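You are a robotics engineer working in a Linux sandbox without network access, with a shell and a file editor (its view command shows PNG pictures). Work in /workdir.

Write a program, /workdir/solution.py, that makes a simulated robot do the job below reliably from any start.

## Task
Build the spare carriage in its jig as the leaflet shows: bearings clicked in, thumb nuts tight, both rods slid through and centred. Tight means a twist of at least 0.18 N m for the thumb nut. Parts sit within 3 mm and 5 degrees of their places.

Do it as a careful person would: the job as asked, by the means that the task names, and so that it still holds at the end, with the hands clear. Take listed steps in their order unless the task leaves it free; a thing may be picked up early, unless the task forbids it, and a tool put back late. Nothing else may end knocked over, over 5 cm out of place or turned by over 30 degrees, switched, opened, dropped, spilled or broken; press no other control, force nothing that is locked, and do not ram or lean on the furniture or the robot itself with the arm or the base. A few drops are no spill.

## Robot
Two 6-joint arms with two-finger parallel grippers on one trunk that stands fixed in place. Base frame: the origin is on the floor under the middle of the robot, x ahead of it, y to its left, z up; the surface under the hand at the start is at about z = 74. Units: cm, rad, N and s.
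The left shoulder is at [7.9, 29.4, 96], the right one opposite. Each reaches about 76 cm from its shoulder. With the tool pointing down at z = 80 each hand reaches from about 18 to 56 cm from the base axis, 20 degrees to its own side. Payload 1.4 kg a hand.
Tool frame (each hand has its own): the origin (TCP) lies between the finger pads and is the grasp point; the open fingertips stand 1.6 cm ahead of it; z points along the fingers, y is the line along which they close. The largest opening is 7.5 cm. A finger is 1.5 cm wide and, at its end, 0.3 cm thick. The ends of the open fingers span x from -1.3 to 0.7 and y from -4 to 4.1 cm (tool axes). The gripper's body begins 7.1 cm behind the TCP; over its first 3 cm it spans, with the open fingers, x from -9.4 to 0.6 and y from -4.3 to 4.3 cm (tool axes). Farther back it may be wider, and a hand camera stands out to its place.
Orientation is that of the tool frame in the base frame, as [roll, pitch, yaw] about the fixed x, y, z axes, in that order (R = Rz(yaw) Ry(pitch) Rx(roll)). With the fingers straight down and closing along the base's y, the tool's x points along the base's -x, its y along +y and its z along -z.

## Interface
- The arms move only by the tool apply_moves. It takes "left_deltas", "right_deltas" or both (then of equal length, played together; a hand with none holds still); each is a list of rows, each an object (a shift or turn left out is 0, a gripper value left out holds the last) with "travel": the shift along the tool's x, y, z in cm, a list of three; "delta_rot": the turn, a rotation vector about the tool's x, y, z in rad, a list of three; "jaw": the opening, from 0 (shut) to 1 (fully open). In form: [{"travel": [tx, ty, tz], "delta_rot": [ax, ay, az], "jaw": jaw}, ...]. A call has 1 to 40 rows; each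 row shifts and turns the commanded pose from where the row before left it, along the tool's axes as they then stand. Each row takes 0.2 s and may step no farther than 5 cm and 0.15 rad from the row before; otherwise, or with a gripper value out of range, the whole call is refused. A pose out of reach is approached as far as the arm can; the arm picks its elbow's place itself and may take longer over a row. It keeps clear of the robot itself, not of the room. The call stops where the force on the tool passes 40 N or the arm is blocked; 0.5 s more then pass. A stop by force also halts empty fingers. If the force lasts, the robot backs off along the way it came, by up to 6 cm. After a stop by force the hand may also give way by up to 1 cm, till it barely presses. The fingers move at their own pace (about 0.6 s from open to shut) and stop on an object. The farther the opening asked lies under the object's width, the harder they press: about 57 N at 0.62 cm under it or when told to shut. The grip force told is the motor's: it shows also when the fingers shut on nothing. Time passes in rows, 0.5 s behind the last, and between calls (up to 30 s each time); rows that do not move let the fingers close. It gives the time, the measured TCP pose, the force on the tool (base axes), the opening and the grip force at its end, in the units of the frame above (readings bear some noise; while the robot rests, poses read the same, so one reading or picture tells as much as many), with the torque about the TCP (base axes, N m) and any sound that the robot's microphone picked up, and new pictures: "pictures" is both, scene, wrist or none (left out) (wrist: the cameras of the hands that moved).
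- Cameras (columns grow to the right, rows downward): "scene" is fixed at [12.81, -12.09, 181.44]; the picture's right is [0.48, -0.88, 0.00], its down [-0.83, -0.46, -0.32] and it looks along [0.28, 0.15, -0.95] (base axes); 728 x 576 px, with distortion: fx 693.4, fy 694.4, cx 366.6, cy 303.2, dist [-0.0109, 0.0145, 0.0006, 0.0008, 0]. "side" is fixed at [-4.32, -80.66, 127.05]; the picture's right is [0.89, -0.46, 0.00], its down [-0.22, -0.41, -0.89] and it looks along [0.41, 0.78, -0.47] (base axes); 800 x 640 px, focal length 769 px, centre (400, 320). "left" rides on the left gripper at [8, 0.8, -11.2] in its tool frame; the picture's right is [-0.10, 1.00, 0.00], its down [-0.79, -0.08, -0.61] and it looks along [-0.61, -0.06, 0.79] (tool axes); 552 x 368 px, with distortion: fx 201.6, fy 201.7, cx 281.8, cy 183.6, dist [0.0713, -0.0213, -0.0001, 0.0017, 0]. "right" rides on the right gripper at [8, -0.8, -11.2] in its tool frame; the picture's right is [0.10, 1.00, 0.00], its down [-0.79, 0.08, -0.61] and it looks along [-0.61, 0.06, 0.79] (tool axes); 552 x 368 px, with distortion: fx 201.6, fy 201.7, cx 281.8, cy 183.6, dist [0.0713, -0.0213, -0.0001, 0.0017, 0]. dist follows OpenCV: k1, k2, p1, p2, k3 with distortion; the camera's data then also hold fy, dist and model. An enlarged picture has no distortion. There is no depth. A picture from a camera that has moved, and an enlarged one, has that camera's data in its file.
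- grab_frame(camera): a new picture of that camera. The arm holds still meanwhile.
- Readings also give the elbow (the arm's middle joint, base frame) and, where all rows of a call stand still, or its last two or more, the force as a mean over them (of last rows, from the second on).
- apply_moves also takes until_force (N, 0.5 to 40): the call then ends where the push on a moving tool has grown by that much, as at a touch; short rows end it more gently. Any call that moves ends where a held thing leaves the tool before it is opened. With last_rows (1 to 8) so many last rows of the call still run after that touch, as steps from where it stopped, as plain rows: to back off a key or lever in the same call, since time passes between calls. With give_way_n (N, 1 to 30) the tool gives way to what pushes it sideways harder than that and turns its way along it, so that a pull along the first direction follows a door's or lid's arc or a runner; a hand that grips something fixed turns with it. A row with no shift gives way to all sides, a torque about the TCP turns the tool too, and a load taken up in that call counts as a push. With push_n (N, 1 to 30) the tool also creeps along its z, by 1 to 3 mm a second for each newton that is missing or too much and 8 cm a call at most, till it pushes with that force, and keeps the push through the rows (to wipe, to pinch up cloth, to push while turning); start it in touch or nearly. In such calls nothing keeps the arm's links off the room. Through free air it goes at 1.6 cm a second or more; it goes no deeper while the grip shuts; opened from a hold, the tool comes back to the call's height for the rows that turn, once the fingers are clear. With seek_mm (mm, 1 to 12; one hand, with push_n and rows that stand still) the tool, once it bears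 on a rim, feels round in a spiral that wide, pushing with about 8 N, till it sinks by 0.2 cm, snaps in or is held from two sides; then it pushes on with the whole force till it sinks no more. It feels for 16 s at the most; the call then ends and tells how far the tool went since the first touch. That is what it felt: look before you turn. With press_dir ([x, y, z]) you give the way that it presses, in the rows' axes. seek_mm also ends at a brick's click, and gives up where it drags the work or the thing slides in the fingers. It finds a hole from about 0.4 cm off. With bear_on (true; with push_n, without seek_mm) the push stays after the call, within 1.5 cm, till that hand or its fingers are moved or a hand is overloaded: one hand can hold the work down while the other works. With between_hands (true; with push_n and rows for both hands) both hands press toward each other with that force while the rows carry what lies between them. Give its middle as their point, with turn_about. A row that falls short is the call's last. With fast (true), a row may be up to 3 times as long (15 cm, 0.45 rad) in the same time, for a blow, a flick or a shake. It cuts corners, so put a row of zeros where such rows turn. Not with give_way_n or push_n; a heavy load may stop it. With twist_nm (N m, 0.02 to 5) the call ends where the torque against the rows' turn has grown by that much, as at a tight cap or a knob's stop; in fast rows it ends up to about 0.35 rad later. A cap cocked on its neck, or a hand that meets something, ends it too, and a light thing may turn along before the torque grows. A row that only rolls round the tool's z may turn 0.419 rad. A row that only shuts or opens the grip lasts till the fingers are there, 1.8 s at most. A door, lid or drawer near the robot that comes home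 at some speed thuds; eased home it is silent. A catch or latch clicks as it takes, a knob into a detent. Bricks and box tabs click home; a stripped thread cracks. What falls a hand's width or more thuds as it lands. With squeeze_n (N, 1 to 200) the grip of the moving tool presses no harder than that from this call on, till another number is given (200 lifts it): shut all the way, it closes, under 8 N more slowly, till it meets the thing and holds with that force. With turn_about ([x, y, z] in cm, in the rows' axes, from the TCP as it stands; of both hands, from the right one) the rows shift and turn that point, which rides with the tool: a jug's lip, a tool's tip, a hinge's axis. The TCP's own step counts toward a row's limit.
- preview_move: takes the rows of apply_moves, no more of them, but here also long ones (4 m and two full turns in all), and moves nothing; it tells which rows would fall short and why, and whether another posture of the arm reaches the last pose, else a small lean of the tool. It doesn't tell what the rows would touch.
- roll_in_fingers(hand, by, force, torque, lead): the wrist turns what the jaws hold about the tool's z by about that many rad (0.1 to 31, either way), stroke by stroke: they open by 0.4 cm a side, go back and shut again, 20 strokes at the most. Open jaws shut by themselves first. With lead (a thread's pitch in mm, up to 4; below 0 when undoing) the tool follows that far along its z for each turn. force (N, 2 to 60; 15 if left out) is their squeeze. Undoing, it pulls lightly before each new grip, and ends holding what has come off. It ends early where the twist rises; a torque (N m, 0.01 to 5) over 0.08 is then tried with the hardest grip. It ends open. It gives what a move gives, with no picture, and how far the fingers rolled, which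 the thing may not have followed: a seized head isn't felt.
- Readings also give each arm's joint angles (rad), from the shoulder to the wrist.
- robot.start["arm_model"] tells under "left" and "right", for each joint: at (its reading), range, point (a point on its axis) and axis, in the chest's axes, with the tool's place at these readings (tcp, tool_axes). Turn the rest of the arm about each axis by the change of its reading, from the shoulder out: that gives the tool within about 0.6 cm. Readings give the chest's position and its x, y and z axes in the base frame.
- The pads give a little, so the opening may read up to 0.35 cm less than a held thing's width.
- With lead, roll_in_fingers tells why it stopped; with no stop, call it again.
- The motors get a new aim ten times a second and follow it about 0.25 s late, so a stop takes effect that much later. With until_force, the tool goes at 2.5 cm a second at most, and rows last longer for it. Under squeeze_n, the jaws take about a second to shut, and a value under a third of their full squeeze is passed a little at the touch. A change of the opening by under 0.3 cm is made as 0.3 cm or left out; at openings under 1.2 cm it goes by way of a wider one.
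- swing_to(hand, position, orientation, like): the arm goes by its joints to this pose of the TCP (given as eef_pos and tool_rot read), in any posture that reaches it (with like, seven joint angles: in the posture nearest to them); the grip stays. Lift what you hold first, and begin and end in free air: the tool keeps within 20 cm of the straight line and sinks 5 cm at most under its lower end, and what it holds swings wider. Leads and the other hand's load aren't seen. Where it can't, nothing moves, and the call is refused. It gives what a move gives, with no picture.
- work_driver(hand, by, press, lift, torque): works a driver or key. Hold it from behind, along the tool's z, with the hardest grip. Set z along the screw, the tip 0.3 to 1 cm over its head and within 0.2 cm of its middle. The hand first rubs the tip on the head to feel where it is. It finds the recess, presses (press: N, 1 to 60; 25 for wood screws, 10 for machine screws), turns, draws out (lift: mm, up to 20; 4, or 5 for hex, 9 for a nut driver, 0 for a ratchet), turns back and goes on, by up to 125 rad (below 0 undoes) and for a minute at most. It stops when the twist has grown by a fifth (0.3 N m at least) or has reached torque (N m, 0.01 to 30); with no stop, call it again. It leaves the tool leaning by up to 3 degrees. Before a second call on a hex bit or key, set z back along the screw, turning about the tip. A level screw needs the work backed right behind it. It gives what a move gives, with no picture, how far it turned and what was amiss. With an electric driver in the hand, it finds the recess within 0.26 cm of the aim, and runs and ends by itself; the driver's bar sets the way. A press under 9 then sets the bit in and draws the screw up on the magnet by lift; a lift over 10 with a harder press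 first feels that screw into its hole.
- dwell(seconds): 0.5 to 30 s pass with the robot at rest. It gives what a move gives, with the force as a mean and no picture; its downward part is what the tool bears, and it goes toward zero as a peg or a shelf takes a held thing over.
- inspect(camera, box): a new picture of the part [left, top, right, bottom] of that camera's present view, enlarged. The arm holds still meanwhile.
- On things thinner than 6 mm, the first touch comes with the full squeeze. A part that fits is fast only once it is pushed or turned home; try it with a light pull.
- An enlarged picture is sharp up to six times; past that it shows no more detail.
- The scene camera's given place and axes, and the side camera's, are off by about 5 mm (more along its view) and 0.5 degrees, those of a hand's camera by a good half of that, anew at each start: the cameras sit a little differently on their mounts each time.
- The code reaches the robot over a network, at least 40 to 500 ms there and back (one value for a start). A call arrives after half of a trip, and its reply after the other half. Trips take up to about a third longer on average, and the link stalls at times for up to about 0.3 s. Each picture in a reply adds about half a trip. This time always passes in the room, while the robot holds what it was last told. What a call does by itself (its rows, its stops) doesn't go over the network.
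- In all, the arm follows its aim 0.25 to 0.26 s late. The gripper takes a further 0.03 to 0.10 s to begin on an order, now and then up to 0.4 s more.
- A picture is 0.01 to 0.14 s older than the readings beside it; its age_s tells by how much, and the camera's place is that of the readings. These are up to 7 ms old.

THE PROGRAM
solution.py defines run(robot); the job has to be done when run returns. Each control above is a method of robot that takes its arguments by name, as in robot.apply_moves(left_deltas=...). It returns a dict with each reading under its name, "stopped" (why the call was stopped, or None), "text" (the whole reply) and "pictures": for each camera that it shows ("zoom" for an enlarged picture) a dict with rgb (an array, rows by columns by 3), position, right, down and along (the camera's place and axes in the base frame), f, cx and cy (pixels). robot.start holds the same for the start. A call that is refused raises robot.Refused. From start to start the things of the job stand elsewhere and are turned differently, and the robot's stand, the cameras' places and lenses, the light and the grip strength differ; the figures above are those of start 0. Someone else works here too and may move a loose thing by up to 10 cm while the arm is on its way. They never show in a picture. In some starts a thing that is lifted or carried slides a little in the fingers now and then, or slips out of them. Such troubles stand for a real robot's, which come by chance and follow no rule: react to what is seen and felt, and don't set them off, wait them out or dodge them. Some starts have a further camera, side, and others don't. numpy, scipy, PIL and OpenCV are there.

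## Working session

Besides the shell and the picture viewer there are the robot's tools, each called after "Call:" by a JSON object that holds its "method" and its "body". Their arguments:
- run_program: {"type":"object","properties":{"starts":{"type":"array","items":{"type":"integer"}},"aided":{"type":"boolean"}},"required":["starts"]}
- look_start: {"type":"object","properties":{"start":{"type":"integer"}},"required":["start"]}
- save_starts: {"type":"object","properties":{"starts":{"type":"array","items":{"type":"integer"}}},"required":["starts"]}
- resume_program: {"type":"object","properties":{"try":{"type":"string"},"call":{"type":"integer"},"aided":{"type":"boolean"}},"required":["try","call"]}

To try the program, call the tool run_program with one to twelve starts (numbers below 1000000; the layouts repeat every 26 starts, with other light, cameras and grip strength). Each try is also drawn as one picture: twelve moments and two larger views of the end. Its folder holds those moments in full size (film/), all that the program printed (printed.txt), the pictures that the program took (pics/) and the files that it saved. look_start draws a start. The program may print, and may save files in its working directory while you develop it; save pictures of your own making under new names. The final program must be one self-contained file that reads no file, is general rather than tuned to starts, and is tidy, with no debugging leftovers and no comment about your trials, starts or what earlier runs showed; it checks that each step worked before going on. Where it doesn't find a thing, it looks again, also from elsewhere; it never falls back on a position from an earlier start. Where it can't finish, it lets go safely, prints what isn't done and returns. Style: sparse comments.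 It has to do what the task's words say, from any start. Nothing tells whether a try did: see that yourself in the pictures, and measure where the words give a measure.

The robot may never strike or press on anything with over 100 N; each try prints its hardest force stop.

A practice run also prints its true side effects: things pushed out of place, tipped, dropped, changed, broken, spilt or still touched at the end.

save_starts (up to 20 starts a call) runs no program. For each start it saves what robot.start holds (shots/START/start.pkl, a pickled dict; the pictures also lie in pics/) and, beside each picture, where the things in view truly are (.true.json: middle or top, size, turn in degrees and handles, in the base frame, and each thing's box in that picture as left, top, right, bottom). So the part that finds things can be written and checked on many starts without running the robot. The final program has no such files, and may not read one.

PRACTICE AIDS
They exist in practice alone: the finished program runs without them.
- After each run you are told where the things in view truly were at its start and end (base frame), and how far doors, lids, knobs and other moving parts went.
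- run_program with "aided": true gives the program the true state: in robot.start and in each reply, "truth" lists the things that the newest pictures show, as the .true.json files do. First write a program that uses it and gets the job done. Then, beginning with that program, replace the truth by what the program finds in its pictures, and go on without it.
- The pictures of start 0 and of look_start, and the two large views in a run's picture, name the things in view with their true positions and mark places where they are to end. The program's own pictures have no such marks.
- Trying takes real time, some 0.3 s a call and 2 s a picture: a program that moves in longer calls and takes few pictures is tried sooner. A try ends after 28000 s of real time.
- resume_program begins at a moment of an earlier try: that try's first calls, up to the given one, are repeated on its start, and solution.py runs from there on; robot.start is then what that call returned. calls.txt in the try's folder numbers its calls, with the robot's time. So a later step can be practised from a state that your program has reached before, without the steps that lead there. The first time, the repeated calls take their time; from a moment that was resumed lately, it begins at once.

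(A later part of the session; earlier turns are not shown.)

View /tmp/o.png

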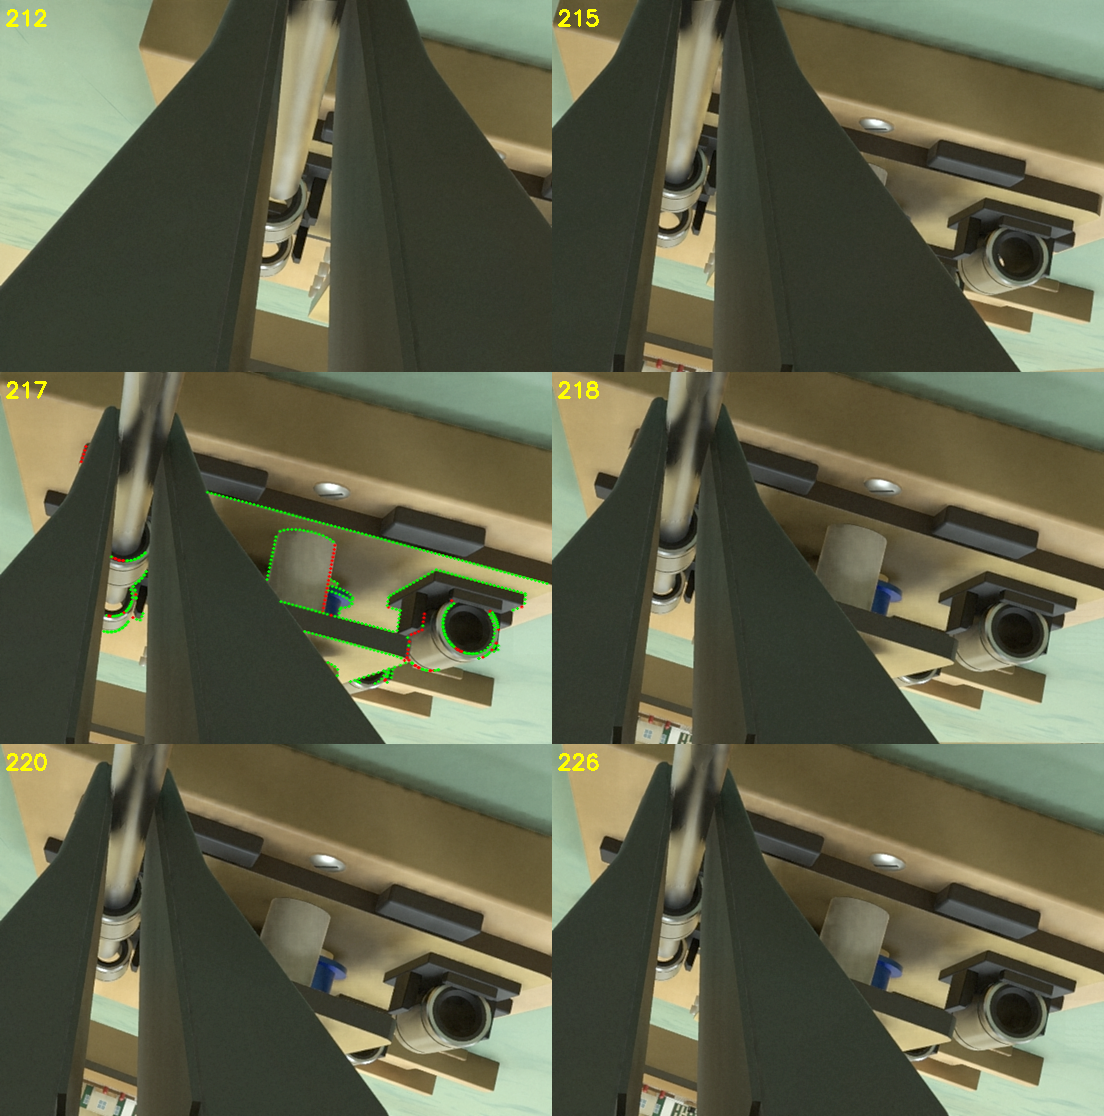

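```bash
cd /workdir; ls; wc -l src/*.py; cat src/i_job.py
```

```text
exp
mk.sh
pics
runs
shots
solution.py
src
src_v21
src_v22
src_v23
src_v26
src_v27
src_v28
src_v30
start0
tools
   163 src/a_geom.py
   305 src/b_vision.py
   106 src/c_models.py
   300 src/d_arm.py
   380 src/e_find.py
   164 src/f_plan.py
   383 src/g_bench.py
   355 src/h_fetch.py
   529 src/i_job.py
  2685 total


# ---------------------------------------------------------------- building

# The leaflet's steps, in the carriage's axes.
STEPS = ([(BEARING, Pose(ALONG, clip)) for clip in CLIPS]
         + [(IDLER, Pose(p=[x, y, 1.0])) for x, y, _ in PINS]
         + [(SPACER, Pose(p=[x, y, 1.0])) for x, y, _ in STUDS]
         + [(COVER, Pose(p=[0, 0, 2.25]))]
         + [(NUT, Pose(p=[x, y, 3.15])) for x, y, _ in STUDS]
         + [(ROD, Pose(ALONG, [x, 0, 1.05])) for x in (4.2, -4.2)])
TIGHT = 0.38         # N m as read: the twist asked for, the wrist's friction and a margin
FIRM = 0.22          # N m as read: more than a running nut takes
FEED = vec(-12.6, -11.4, -10.2, -9.2, -8.3, -7.6)      # offsets of a rod on its way to the second bearing
ROD_IN = 6.6         # a rod so far from its seat is surely past the second bearing's mouth


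def pressed(R):
    """The middle of a bearing under the shut fingertips; leaning ones bear on its top with their edge."""
    return vec(0.3 + 0.55 * ramp(math.acos(-R[2, 2]), 15 * RAD, 45 * RAD), 0, 2.26)


def offset(arm, line):
    """How far along a line the held rod's middle is."""
    return ((arm.pose() @ arm.hold).p - line.p) @ line.R[:, 2]


class Job(Fetcher):
    def aligned(self, arm, seat, play=0.04):
        """The tool's pose with the held thing at its seat, turned no more than that needs."""
        if arm.held.kind is not COVER:
            spin = twist(seat, arm.pose() @ arm.hold)[3:] @ seat.R[:, 2]
            seat = seat.turned(np.clip(spin, -play, play) * seat.R[:, 2])
        return seat @ arm.hold.inv()

    def register(self, arm, guide):
        """Measures the held thing and the carriage from where the hand stands; guide: the points that matter."""
        kind, held = arm.held.kind, (arm.pose() @ arm.hold)(arm.held.kind.points * 1.15)
        close = arm.look_at(guide if kind is ROD else np.vstack([held, guide]), kind.zoom)
        self.measure_held(arm, close)
        self.anchor(arm, close)

    def line_up(self, arm, seat):
        """Brings the held thing just above its guide; gives the tool's pose with the thing seated."""
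        entry = ENTRY[arm.held.kind]
        for _ in range(3):
            self.register(arm, footprint(seat.p + (entry - 1) * UP, 1.2, 0.6))
            tool = self.aligned(arm, seat)
            miss = arm.miss(tool.moved(entry * UP), arm.hold.p)
            note('line up', miss)  #DBG
            if norm(miss[:2]) < 0.35:
                break
            if miss[2] > -0.3:
                self.rise(arm, miss[2] + 1.2, 0.5)
            arm.move(tool.moved((entry + 1.2) * UP), 0.5)
        arm.move(tool.moved((entry + 0.5) * UP), 0.5)
        return tool

    def hover(self, arm, seat):
        entry = ENTRY[arm.held.kind]
        self.travel(arm, seat.moved((3.5 + max(entry, 1.6)) * UP) @ arm.hold.inv())
        self.sight(arm)
        self.measure_held(arm)
        arm.move(self.aligned(arm, seat).moved((entry + 1.6) * UP), 1.0)

    def lay_in(self, arm, seat):
        """Lowers a bearing onto its clip; where it stands on the clip's end, tries anew."""
        self.hover(arm, seat)
        for more in (True, True, False):
            tool = self.line_up(arm, seat)
            arm.settle(tool.moved(0.9 * UP), arm.hold.p, 0.08)
            arm.move(tool.moved(0.45 * UP), 0.3, free=False)
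            arm.settle(tool.moved(0.45 * UP), arm.hold.p, 0.12, 2)
            arm.move(tool, 0.3, free=False)
            miss = arm.miss(tool, arm.hold.p)
            note('on clip', miss)  #DBG
            if miss[2] > (-0.3 if more else -0.7) and norm(miss[:2]) < (0.25 if more else 0.6):
                return True
            arm.move(tool.moved(1.4 * UP), 0.5, free=False)
        self.rise(arm, 3, 1.0)
        if self.seen_at(arm, BEARING, seat, (0, 0.2)):
            self.things.append(Thing(BEARING, seat, 2))
        return False

    def feel_in(self, arm, mouth, point, way, along, span, depth):
        """Rubs a point of the held thing to and fro over its guide's mouth; tells whether it sinks in."""
        stops, lead, nut = [-arm.miss(mouth, point)], 0.15, arm.held.kind is NUT
        sign = math.copysign(1, stops[0] @ along)
        for aside in (0, 0, 0.1, -0.1, 0.2, -0.2, None):
            here, sinks, sign = stops[-1], np.array(stops) @ way, -sign
            note('  feel', aside, float(sinks[-1]), float(here @ along), float(here @ cross(way, along)), 'lead', float(lead), arm.reply[arm.side + '_ft_force'])  #DBG
            if sinks[-1] > np.clip(sinks.min() + 0.8 * depth, 0.1 if nut else 0.7 * depth, depth):
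                return norm(cross(here, way)) < (0.47 if nut else 0.55)
            if aside is None:
                return nut and sinks[-1] > 0.1 and np.ptp(np.array(stops[-3:]) @ along) < 0.2
            goal = sign * (span + lead) * along + aside * cross(way, along) + sinks[-1] * way
            path = np.linspace(here, goal, 2 + int(norm(goal - here) / 0.12))[1:]
            arm.glide([arm.solve(mouth.moved(shift))[0] for shift in path], 3.0 * way, push=True)
            stops.append(-arm.miss(mouth, point))
            lead = np.clip(lead + 0.8 * (span - sign * stops[-1] @ along), 0, 0.6)

    def slip_on(self, arm, seat):
        """Lowers a bored thing over its pin or studs."""
        self.hover(arm, seat)
        kind, entry = arm.held.kind, ENTRY[arm.held.kind]
        out = unit((seat.p - (arm.camera().p if kind is COVER else arm.kin.base)) * (1, 1, 0))
        for yaw in (0, 0.015, -0.015):
            tool = self.line_up(arm, seat).turned(yaw * UP, seat.p)
            foot, mouth = arm.hold.p - arm.pose().R[2] * kind.half, tool.moved(entry * UP)
            arm.settle(mouth.moved(0.3 * UP), foot, 0.05)
            note('lined', arm.miss(mouth.moved(0.3 * UP), foot))  #DBG
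            arm.move(mouth.moved(-0.8 * UP), 0.25, free=False)
            sunk = self.feel_in(arm, mouth, foot, -UP, out, 0.28, 0.33)
            if sunk and kind is NUT:
                self.turn(arm, seat.p, -0.9)
                arm.press(-1.2 * UP, 2)
                return True
            if sunk:
                arm.move(Pose(arm.pose().R, vec(*arm.pose().p[:2], tool.p[2] + 0.1)), 0.5, free=False)
                note('down', arm.miss(tool, foot))  #DBG
                if norm(arm.miss(tool, foot)[:2]) < 0.5:
                    return True
            arm.press(0 * UP, 2)
            arm.move(arm.pose().moved((1.2 + max(0, arm.miss(mouth, foot)[2] - 0.4)) * UP), 0.5, free=False)
        self.rise(arm, 3, 1.0)
        return False

    def thread(self, arm, seat):
        """Slides the held rod through the first bearing and into the second."""
        axis, tip = seat.R[:, 2], lambda: arm.hold(10 * UP)
        at = lambda depth: self.aligned(arm, seat).moved((depth - ENTRY[ROD]) * axis)
        self.travel(arm, seat.moved(-(ENTRY[ROD] + 3) * axis + 5 * UP) @ arm.hold.inv())
        self.sight(arm)
        self.measure_held(arm)
        arm.move(arm.reachable(at(-3)), 1.0)
        for up in (0, 0, 0.2, -0.2, 0.4):
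            for _ in range(3):
                arm.move(at(-1.4), 0.6)
                self.register(arm, footprint(seat.p - 5.3 * axis, 1.6))
                note('line up', arm.miss(at(-1.4), tip()), twist(arm.pose(), at(-1.4))[3:] * 57)  #DBG
                if norm(arm.miss(at(-1.4), tip())) < 0.5:
                    break
            mouth = at(0).moved(up * UP)
            arm.move(mouth.moved(-0.6 * axis), 0.4)
            arm.settle(mouth.moved(-0.5 * axis), tip(), 0.05)
            note('lined', up, arm.miss(mouth.moved(-0.5 * axis), tip()))  #DBG
            arm.move(mouth.moved(1.2 * axis), 0.3, free=False)
            if self.feel_in(arm, mouth, tip(), axis, UP, 0.3, 0.75) and self.feed(arm, seat):
                return True
            arm.press(0 * UP, 2)
            arm.move(arm.pose().moved((arm.miss(mouth, tip()) @ axis - 1.2) * axis), 0.5, free=False)
        arm.move(arm.reachable(at(-3)), 0.6)
        self.rise(arm, 4, 1.0)
        return False

    def pivot(self, arm, line):
        """Corrects the hand's place, and takes it that the held rod points through the first bearing."""
        self.anchor(arm)
        rod = arm.pose() @ arm.hold
        grip = rod(rod.inv()(arm.pose()(TIP)) * UP)
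        arm.hold = arm.pose().inv() @ rod.turned(swing(rod.R[:, 2], unit(line(-3.6 * UP) - grip)), grip)

    def shove(self, arm, line, goal, lift, force=0, learn=False):
        """Moves the held rod along a line to this offset, with this much more force; tells whether it got near."""
        axis, start, tool = line.R[:, 2], offset(arm, line), self.aligned(arm, line, 0.08).moved(lift * UP)
        at = lambda share, spin: tool.moved((start + share * (goal - start)) * axis).turned(share * spin * axis, line.p)

        def bother(spin):
            """A joint that has to turn back makes the hand dip; a little spin about the rod can spare it that."""
            q, spare = arm.solve(at(1, spin))
            return ((q - arm.links()) * arm.way < -GRAIN) @ vec(1, 2, 2, 0.4, 0.4, 0.1) + 30 * abs(spin) + 5 * (spare < 0.15)

        spin = min(np.arange(-3, 4) * 0.007, key=bother)
        goals = [arm.solve(at(share ** 2 * (3 - 2 * share), spin))[0] for share in np.arange(1, 7) / 6]
        drag, arm.calls, arm.load = arm.drag.copy(), 0, np.zeros(6)
        with contextlib.suppress(Setback):
            arm.glide(goals, force * axis if force else None, learn)
        short = abs(goal - offset(arm, line))
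        note('fed', float(offset(arm, line)), 'to', float(goal), 'spin %.3f' % spin, 'force %.1f' % force, -arm.miss(self.aligned(arm, line, 1).moved(offset(arm, line) * axis), TIP), np.round(arm.aim - arm.q, 3).tolist(), arm.reply[arm.side + '_ft_force'], arm.reply[arm.side + '_moment'], arm.heard)  #DBG
        if short > 0.5:
            arm.drag = drag
        return short < 0.5

    def nudge(self, arm, line, goal, lift):
        """Works a sticking rod on to this offset by force; aiming far ahead would cant and jam it."""
        force = 1
        while force < 6 and offset(arm, line) < goal:
            before = offset(arm, line)
            self.shove(arm, line, before + 0.3, lift, force)
            force = force + 1 if offset(arm, line) < before + 0.2 else 1
        return offset(arm, line) >= goal

    def advance(self, arm, line, lift):
        self.pivot(arm, line)
        for goal in FEED[FEED > offset(arm, line) + 0.4]:
            if not (self.shove(arm, line, goal, lift, learn=True) or self.nudge(arm, line, goal - 0.3, lift)):
                return False
            if goal in FEED[[2, 4]]:
                self.pivot(arm, line)
        return self.nudge(arm, line, -ROD_IN, lift)

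    def feed(self, arm, line):
        """Slides the held rod on into the second bearing; where it sticks, draws back and aims anew, and at last draws it out."""
        drag = arm.drag.copy()
        for lift in (0.08, -0.03, 0.15, 0.03):
            through = self.advance(arm, line, lift)
            if through:
                self.shove(arm, line, max(-ROD_SHORT, offset(arm, line) + 0.15), 0.05)
                break
            for back in (0.4, 0.8):
                self.shove(arm, line, max(offset(arm, line) - back, FEED[0] - 1), 0.12)
        for goal in [] if through else FEED[FEED < offset(arm, line)][::-1]:
            self.shove(arm, line, goal - 0.6, 0.1, learn=True)
        arm.drag = drag
        arm.press(0 * UP, 2)
        return through

    def bring(self, kind, place):
        """Fetches a thing, puts it on its guide and lets go; gives it, or None if it didn't go on."""
        arm, seat = self.fetch(kind, place)
        if not arm:
            return self.lodged(kind, place)
        checkpoint(self, 'held', arm=arm.side, seat=seat)  #DBG
        if not {BEARING: self.lay_in, ROD: self.thread}.get(kind, self.slip_on)(arm, seat):
            self.set_down(arm, place)
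            return None
        return self.let_go(arm)

    def lose(self, thing):
        """Forgets a thing that isn't where it was put, and looks for it close by."""
        self.things.remove(thing)
        self.look_around(self.busy, thing.pose.p, 8)

    def check(self, thing, place):
        """Looks whether a thing has slid down to its seat."""
        for enough in (0.6, 0.5, 0.42):
            self.sight(self.busy)
            seen = self.seen_at(self.busy, thing.kind, place, (0, 0.5, 1.0), enough)
            if seen and seen.p[2] < place.p[2] + 0.4:
                return True
            self.rise(self.busy, 1.5)
        if seen:
            thing.pose = seen
        else:
            self.lose(thing)
        return False

    def pressings(self, bearing, place):
        """Unlike ways to set the shut fingertips on a bearing, the best first."""
        room, choices, ways = self.room(bearing), [], []
        for arm, yaw, tilt in itertools.product(self.arms, (0, -15, 15, -30, 30), TILTS[TILTS > 0]):
            R = self.jig.R @ tool_axes(yaw * RAD, tilt)
            tool = Pose(R, place.p - R @ pressed(R))
            ease = room.ease(arm, tool, (0.0,), lift=2.5)
            if ease is not None:
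                far = norm(place.p - arm.kin.base)
                choices.append((ease - 0.5 * tilt - 0.01 * abs(yaw) - 0.5 * (arm is not self.busy) - 0.2 * max(0, far - 54), arm, tool))
        for _, arm, tool in sorted(choices, key=lambda c: -c[0]):
            if all(arm is not other or tool.gap(pose)[1] > 0.4 for other, pose in ways):
                ways.append((arm, tool))
        return ways

    def press_home(self, arm, tool):
        """Presses ever harder till a snap is heard; tells whether the fingertips met anything."""
        point, met = pressed(tool.R), True
        note('click', arm.side, math.degrees(math.acos(-tool.R[2, 2])), float(norm(tool(point) - arm.kin.base)))  #DBG
        self.travel(arm, tool.moved(3.5 * UP), 0.0)
        self.sight(arm)
        arm.move(tool.moved(0.8 * UP))
        arm.settle(tool.moved(0.7 * UP), point, 0.1, 3)
        arm.move(tool.moved(0.1 * UP), 0.3, free=False)
        with contextlib.suppress(Setback):
            for force in (6, 14, 16, 18, 20, 22, 24, 26):
                arm.press(arm.easiest(force), 3)
                note('press', force, arm.heard, arm.miss(tool, point), arm.reply[arm.side + '_ft_force'], arm.aim - arm.q)  #DBG
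                met = arm.miss(tool, point)[2] < 0.7 + 0.045 * force
                if self.heard("snap") or not met:
                    break
        arm.press(0 * UP, 3)
        self.rise(arm, 4)
        return met

    def click(self, bearing, place):
        """Presses home a bearing that lies level on its clip."""
        for arm, tool in (5 * self.pressings(bearing, place)[:3])[:5]:
            seen = self.seen_at(self.busy, BEARING, place, (0, 0.4))
            bearing.pose = seen or place
            if self.heard("snap") or seen and (abs(seen.R[2, 2]) > 0.075 or norm((seen.p - place.p)[:2]) > 0.4):
                break
            met = self.press_home(arm, tool)
            if self.heard("snap"):
                break
            if not met and not self.seen_at(arm, BEARING, place, (0, 0.4), 0.5):
                self.lose(bearing)
                break
        return self.heard("snap")

    def reseat(self, rod):
        """Presses a rod's bearings home again, if one was heard to leave its clip."""
        if not self.heard("pop"):
            return
        self.listen()
        bearings = [t for t in self.things if t.kind is BEARING and t.mounted and norm(rod.pose.inv()(t.pose.p)[:2]) < 1.5]
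        bearings.sort(key=lambda t: norm(t.pose.p - rod.pose.p))
        for way, bearing in itertools.product((0, 1), bearings):
            for arm, tool in self.pressings(bearing, bearing.pose)[way:way + 1]:
                self.press_home(arm, tool)
                if self.heard("snap"):
                    return
        print("A bearing was heard to pop; it has been pressed down again, but did not click.")

    def turning(self, room, arm, centres):
        """The tilt and the range of headings that give the longest clockwise stroke on a nut."""
        out = centres[0] - arm.kin.base
        headings, choices = math.atan2(out[1], out[0]) + np.arange(100, -101, -10) * RAD, []
        for tilt in np.arange(0, 46, 5) * RAD:
            free = [all(room.ease(arm, nut_grip(c, heading, tilt), (3.6,), 0.25, 2, 1.3) is not None for c in centres)
                    for heading in headings]
            runs, n = ndimage.label(free)
            for k in range(n):
                span = headings[runs == k + 1]
                choices.append((span[0] - span[-1] - 1.5 * tilt, arm, tilt, span[0], span[-1]))
        return best(choices)

    def turn(self, arm, centre, angle):
        """Turns the gripped nut about its stud, bearing down on it all the while; tells whether it then resists."""
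        start, resists = arm.pose(), True
        with contextlib.suppress(Setback):
            arm.glide(arm.arc(start, angle, centre), -5.0 * UP, push=True)
            resists = arm.reply[arm.side + "_moment"][2] > FIRM
        note('turn', float(angle), resists, 'did', twist(start, arm.pose())[3:], 'at', arm.pose()(start.inv()(centre)) - centre, arm.reply[arm.side + '_moment'], float(arm.width))  #DBG
        return resists

    def tighten(self, arm, centre):
        """Turns the gripped nut on in small steps; tells whether it then bears the full twist."""
        start, twists = arm.pose(), []
        for step in range(1, 15):
            with contextlib.suppress(Setback):
                arm.glide([arm.solve(start.turned(-0.04 * step * UP, centre))[0]], -3.0 * UP, push=True)
            twists.append(arm.reply[arm.side + "_moment"][2])
            if np.sum(np.array(twists) > TIGHT) == 3 or step > 4 and max(twists) < FIRM + 0.04:
                break
        note('tighten', np.array(twists))  #DBG
        return np.sum(np.array(twists) > TIGHT) >= 2

    def close_on(self, arm, tool):
        for _ in range(3):
            if arm.pose().gap(tool)[0] > 0.6:
                arm.move(tool, 0.5)
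            arm.settle(tool, TIP, 0.15, 2)
            if norm(arm.miss(tool, TIP)) < 0.3:
                break
            arm.resume()
        arm.shut(45)
        note('regrip', arm.miss(tool, TIP), float(arm.width))  #DBG

    def screw_down(self, nut, place):
        """Runs a nut down its stud, stroke by stroke, and tightens it."""
        room = self.room(nut, *self.loose(CARRIAGE))
        plans = [self.turning(room, a, [place.p, place.p + 0.6 * UP]) for a in self.arms]
        if not any(plans):
            raise Stuck("the nut can't be turned")
        _, arm, tilt, first, last = best([(p[0] + 0.4 * (p[1] is self.busy), *p[1:]) for p in plans if p])
        note('strokes', arm.side, math.degrees(tilt), math.degrees(first), math.degrees(last))  #DBG
        height, near, misses = min(nut.pose.p[2] - place.p[2], 0.7), False, 0
        self.travel(arm, nut_grip(place.p, first, tilt).moved(4 * UP), 3.8)
        self.sight(arm)
        arm.move(nut_grip(place.p, first, tilt).moved(2 * UP))
        for _ in range(math.ceil(75 / (first - last))):
            seen = self.seen_at(arm, NUT, place, (height, height + 0.3, height - 0.3))
            height = np.clip(seen.p[2] - place.p[2] if seen else height - 0.02 * (first - last), 0, 1.2)
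            nut.pose = place.moved(height * UP)
            self.close_on(arm, nut_grip(nut.pose.p, first, tilt))
            misses = misses + 1 if arm.width < 2 else 0
            tight = not misses and near and self.tighten(arm, nut.pose.p)
            heading = lambda: (first + last) / 2 + twist(nut_grip(nut.pose.p, (first + last) / 2, tilt), arm.pose())[5]
            if not misses and not tight:
                near = self.turn(arm, nut.pose.p, last - heading()) or height < 0.15
            arm.press(-1.2 * UP, 2)
            arm.open(3.8)
            if tight or misses > (1 if seen else 0):
                self.rise(arm, 4, 1.0)
                if not tight and not seen:
                    self.lose(nut)
                return tight
            now = heading()
            arm.glide(arm.arc(nut_grip(nut.pose.p, now, tilt), first - now, nut.pose.p))
        raise Stuck("a nut does not get tight")

    def slide_home(self, arm, line):
        """Slides the gripped rod to the middle: by long steps while it runs, by force where it sticks."""
        lag, force = 0.1, 0
        for _ in range(24):
            rest = -offset(arm, line)
            if abs(rest) < 0.07 or force > 5:
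                break
            step = math.copysign(min(abs(rest) + lag, 0.3 if force else 1.3), rest)
            self.shove(arm, line, step - rest, -0.05, math.copysign(force, rest))
            made = (offset(arm, line) + rest) * np.sign(step)
            lag = np.clip(abs(step) - made, 0, 1) if made < abs(rest) else 0.7 * lag
            force = force + 1 if made < 0.2 and abs(rest) > 0.8 else 0

    def shift_rod(self, rod, place):
        """Takes a rod in the bearings by one end and slides it to the middle."""
        room, choices, stroke = self.room(rod), [], place.p - rod.pose.p
        for arm, grip in itertools.product(self.arms, rod_grips(rod, (5, 20, 35), (18.4,))):
            eases = []
            for share in np.linspace(0, 1, 2 + int(norm(stroke) / 1.5)):
                eases.append(room.ease(arm, grip.tool.moved(share * stroke), (2.2, 0.8), lift=2.5))
                if eases[-1] is None:
                    break
            else:
                choices.append((min(eases) - 0.3 * grip.cost + 0.5 * (arm is self.busy), arm, grip.tool))
        if not choices:
            raise Stuck("a rod's end can't be reached")
        _, arm, tool = best(choices)
        note('shift', arm.side, tool.R[:, 2], stroke)  #DBG
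        self.travel(arm, tool.moved(3.5 * UP), 2.2)
        self.sight(arm)
        arm.move(tool.moved(1.8 * UP))
        arm.settle(tool.moved(1.7 * UP), TIP, 0.12, 3)
        arm.move(tool, 0.5, free=False)
        self.sight(arm)
        arm.settle(tool, TIP, 0.12, 3)
        note('at grip', arm.miss(tool, TIP))  #DBG
        arm.shut(30)
        note('shut', float(arm.width))  #DBG
        if arm.width > 0.4:
            line = Pose(about(place.R[:, 2] * np.sign(place.R[:, 2] @ (rod.pose.p - tool.p))), place.p)
            arm.held, arm.gripped, arm.hold = rod, arm.width, arm.pose().inv() @ Pose(line.R, rod.pose.p)
            self.slide_home(arm, line)
            arm.press(0 * UP, 2)
            self.let_go(arm, 1.0)
        self.rise(arm, 4, 1.0)

    def rod_ends(self, arm, pose, span):
        """How far those ends of a rod in the bearings that are seen clearly lie from this pose."""
        shifts = []
        for end in (-1, 1):
            pic = arm.look_at(footprint(pose(10 * end * UP), span + 0.6))
            others = [pic.hand, (STAND + self.assembly(), pic.pose.inv() @ self.jig)]
            shift, clearness = rod_end([pic], pic.pose.inv() @ pose, others, end, span)
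            note('  end', end, span, float(shift), float(clearness))  #DBG
            shifts += [shift] * bool(clearness > 32 / span ** 2 and abs(shift) < span - 0.1)
        return shifts

    def rod_offset(self, place, guess):
        """How far along its axis a rod in the bearings is seen from centred, or None."""
        arm, looks = self.busy, 0
        for tilt, height in ((15, 6.5), (25, 9), (35, 7), (20, 7.5), (10, 10), (45, 9), (5, 8), (30, 11)):
            view = arm.reachable(Pose(self.jig.R @ tool_axes(0, tilt * RAD), place.p + height * UP))
            if arm.solve(view)[1] > 0.05:
                self.travel(arm, view, 0.0)
                self.sight(arm)
                looks += 1
                shifts = self.rod_ends(arm, place @ Pose(p=guess * UP), 2.0)
                if len(shifts) == 2 and np.ptp(shifts) < 0.5 or len(shifts) == 1 and looks > 2:
                    return guess + np.mean(shifts)
                if not shifts:
                    guess += np.mean(self.rod_ends(arm, place @ Pose(p=guess * UP), 8.0) or [-guess])
        return None

    def centre(self, rod, place):
        """Slides a rod through its bearings till both ends stand out alike."""
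        believed = lambda: (rod.pose.p - place.p) @ place.R[:, 2]
        off = believed()
        for _ in range(5):
            rod.pose = place @ Pose(p=off * UP)
            self.reseat(rod)
            self.shift_rod(rod, place)
            self.reseat(rod)
            off = self.rod_offset(place, believed())
            note('offset', off)  #DBG
            if off is None:
                self.things.remove(rod)
                return False
            if abs(off) < 0.16:
                break
        if abs(off) > 0.3:
            raise Stuck("a rod could not be centred")
        return True

    def mount(self, kind, place):
        finish, thing = {BEARING: self.click, NUT: self.screw_down, ROD: self.centre}.get(kind, self.check), None
        stopped = False
        self.listen()
        for _ in range(10):
            try:
                if stopped:
                    stopped = False
                    self.recover()
                thing = thing or self.bring(kind, place)
                if thing:
                    self.rise(self.busy, 4, 1.0)
                    checkpoint(self, 'let go', thing=thing)  #DBG
                    if finish(thing, place):
                        thing.pose, thing.mounted = place, True
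                        return
                    note('NOT DONE', kind.name)  #DBG
                thing = None
            except Setback as setback:
                note('SETBACK', str(setback))  #DBG
                stopped = True
        raise Stuck("the " + kind.name + " could not be put in")

    def build(self):
        self.survey()
        for kind, pose in STEPS:
            self.mount(kind, self.jig @ pose)
        self.park(self.busy)

    def give_up(self):
        """Sets down what a hand holds, and takes the hands away."""
        if self.busy:
            self.recover()
            if self.busy.held:
                self.set_down(self.busy, self.jig)
            self.park(self.busy)


def run(robot):
    job = Job(robot)
    try:
        job.build()
    except (Stuck, Setback, robot.Refused) as trouble:
        lacking = ", ".join(f"{job.lacking(kind)} x {kind.name}" for kind in COUNTS if job.lacking(kind))
        print(f"Stopped: {trouble}. Not in place: {lacking or 'nothing'}.")
        with contextlib.suppress(Stuck, Setback, robot.Refused):
            job.give_up()
```

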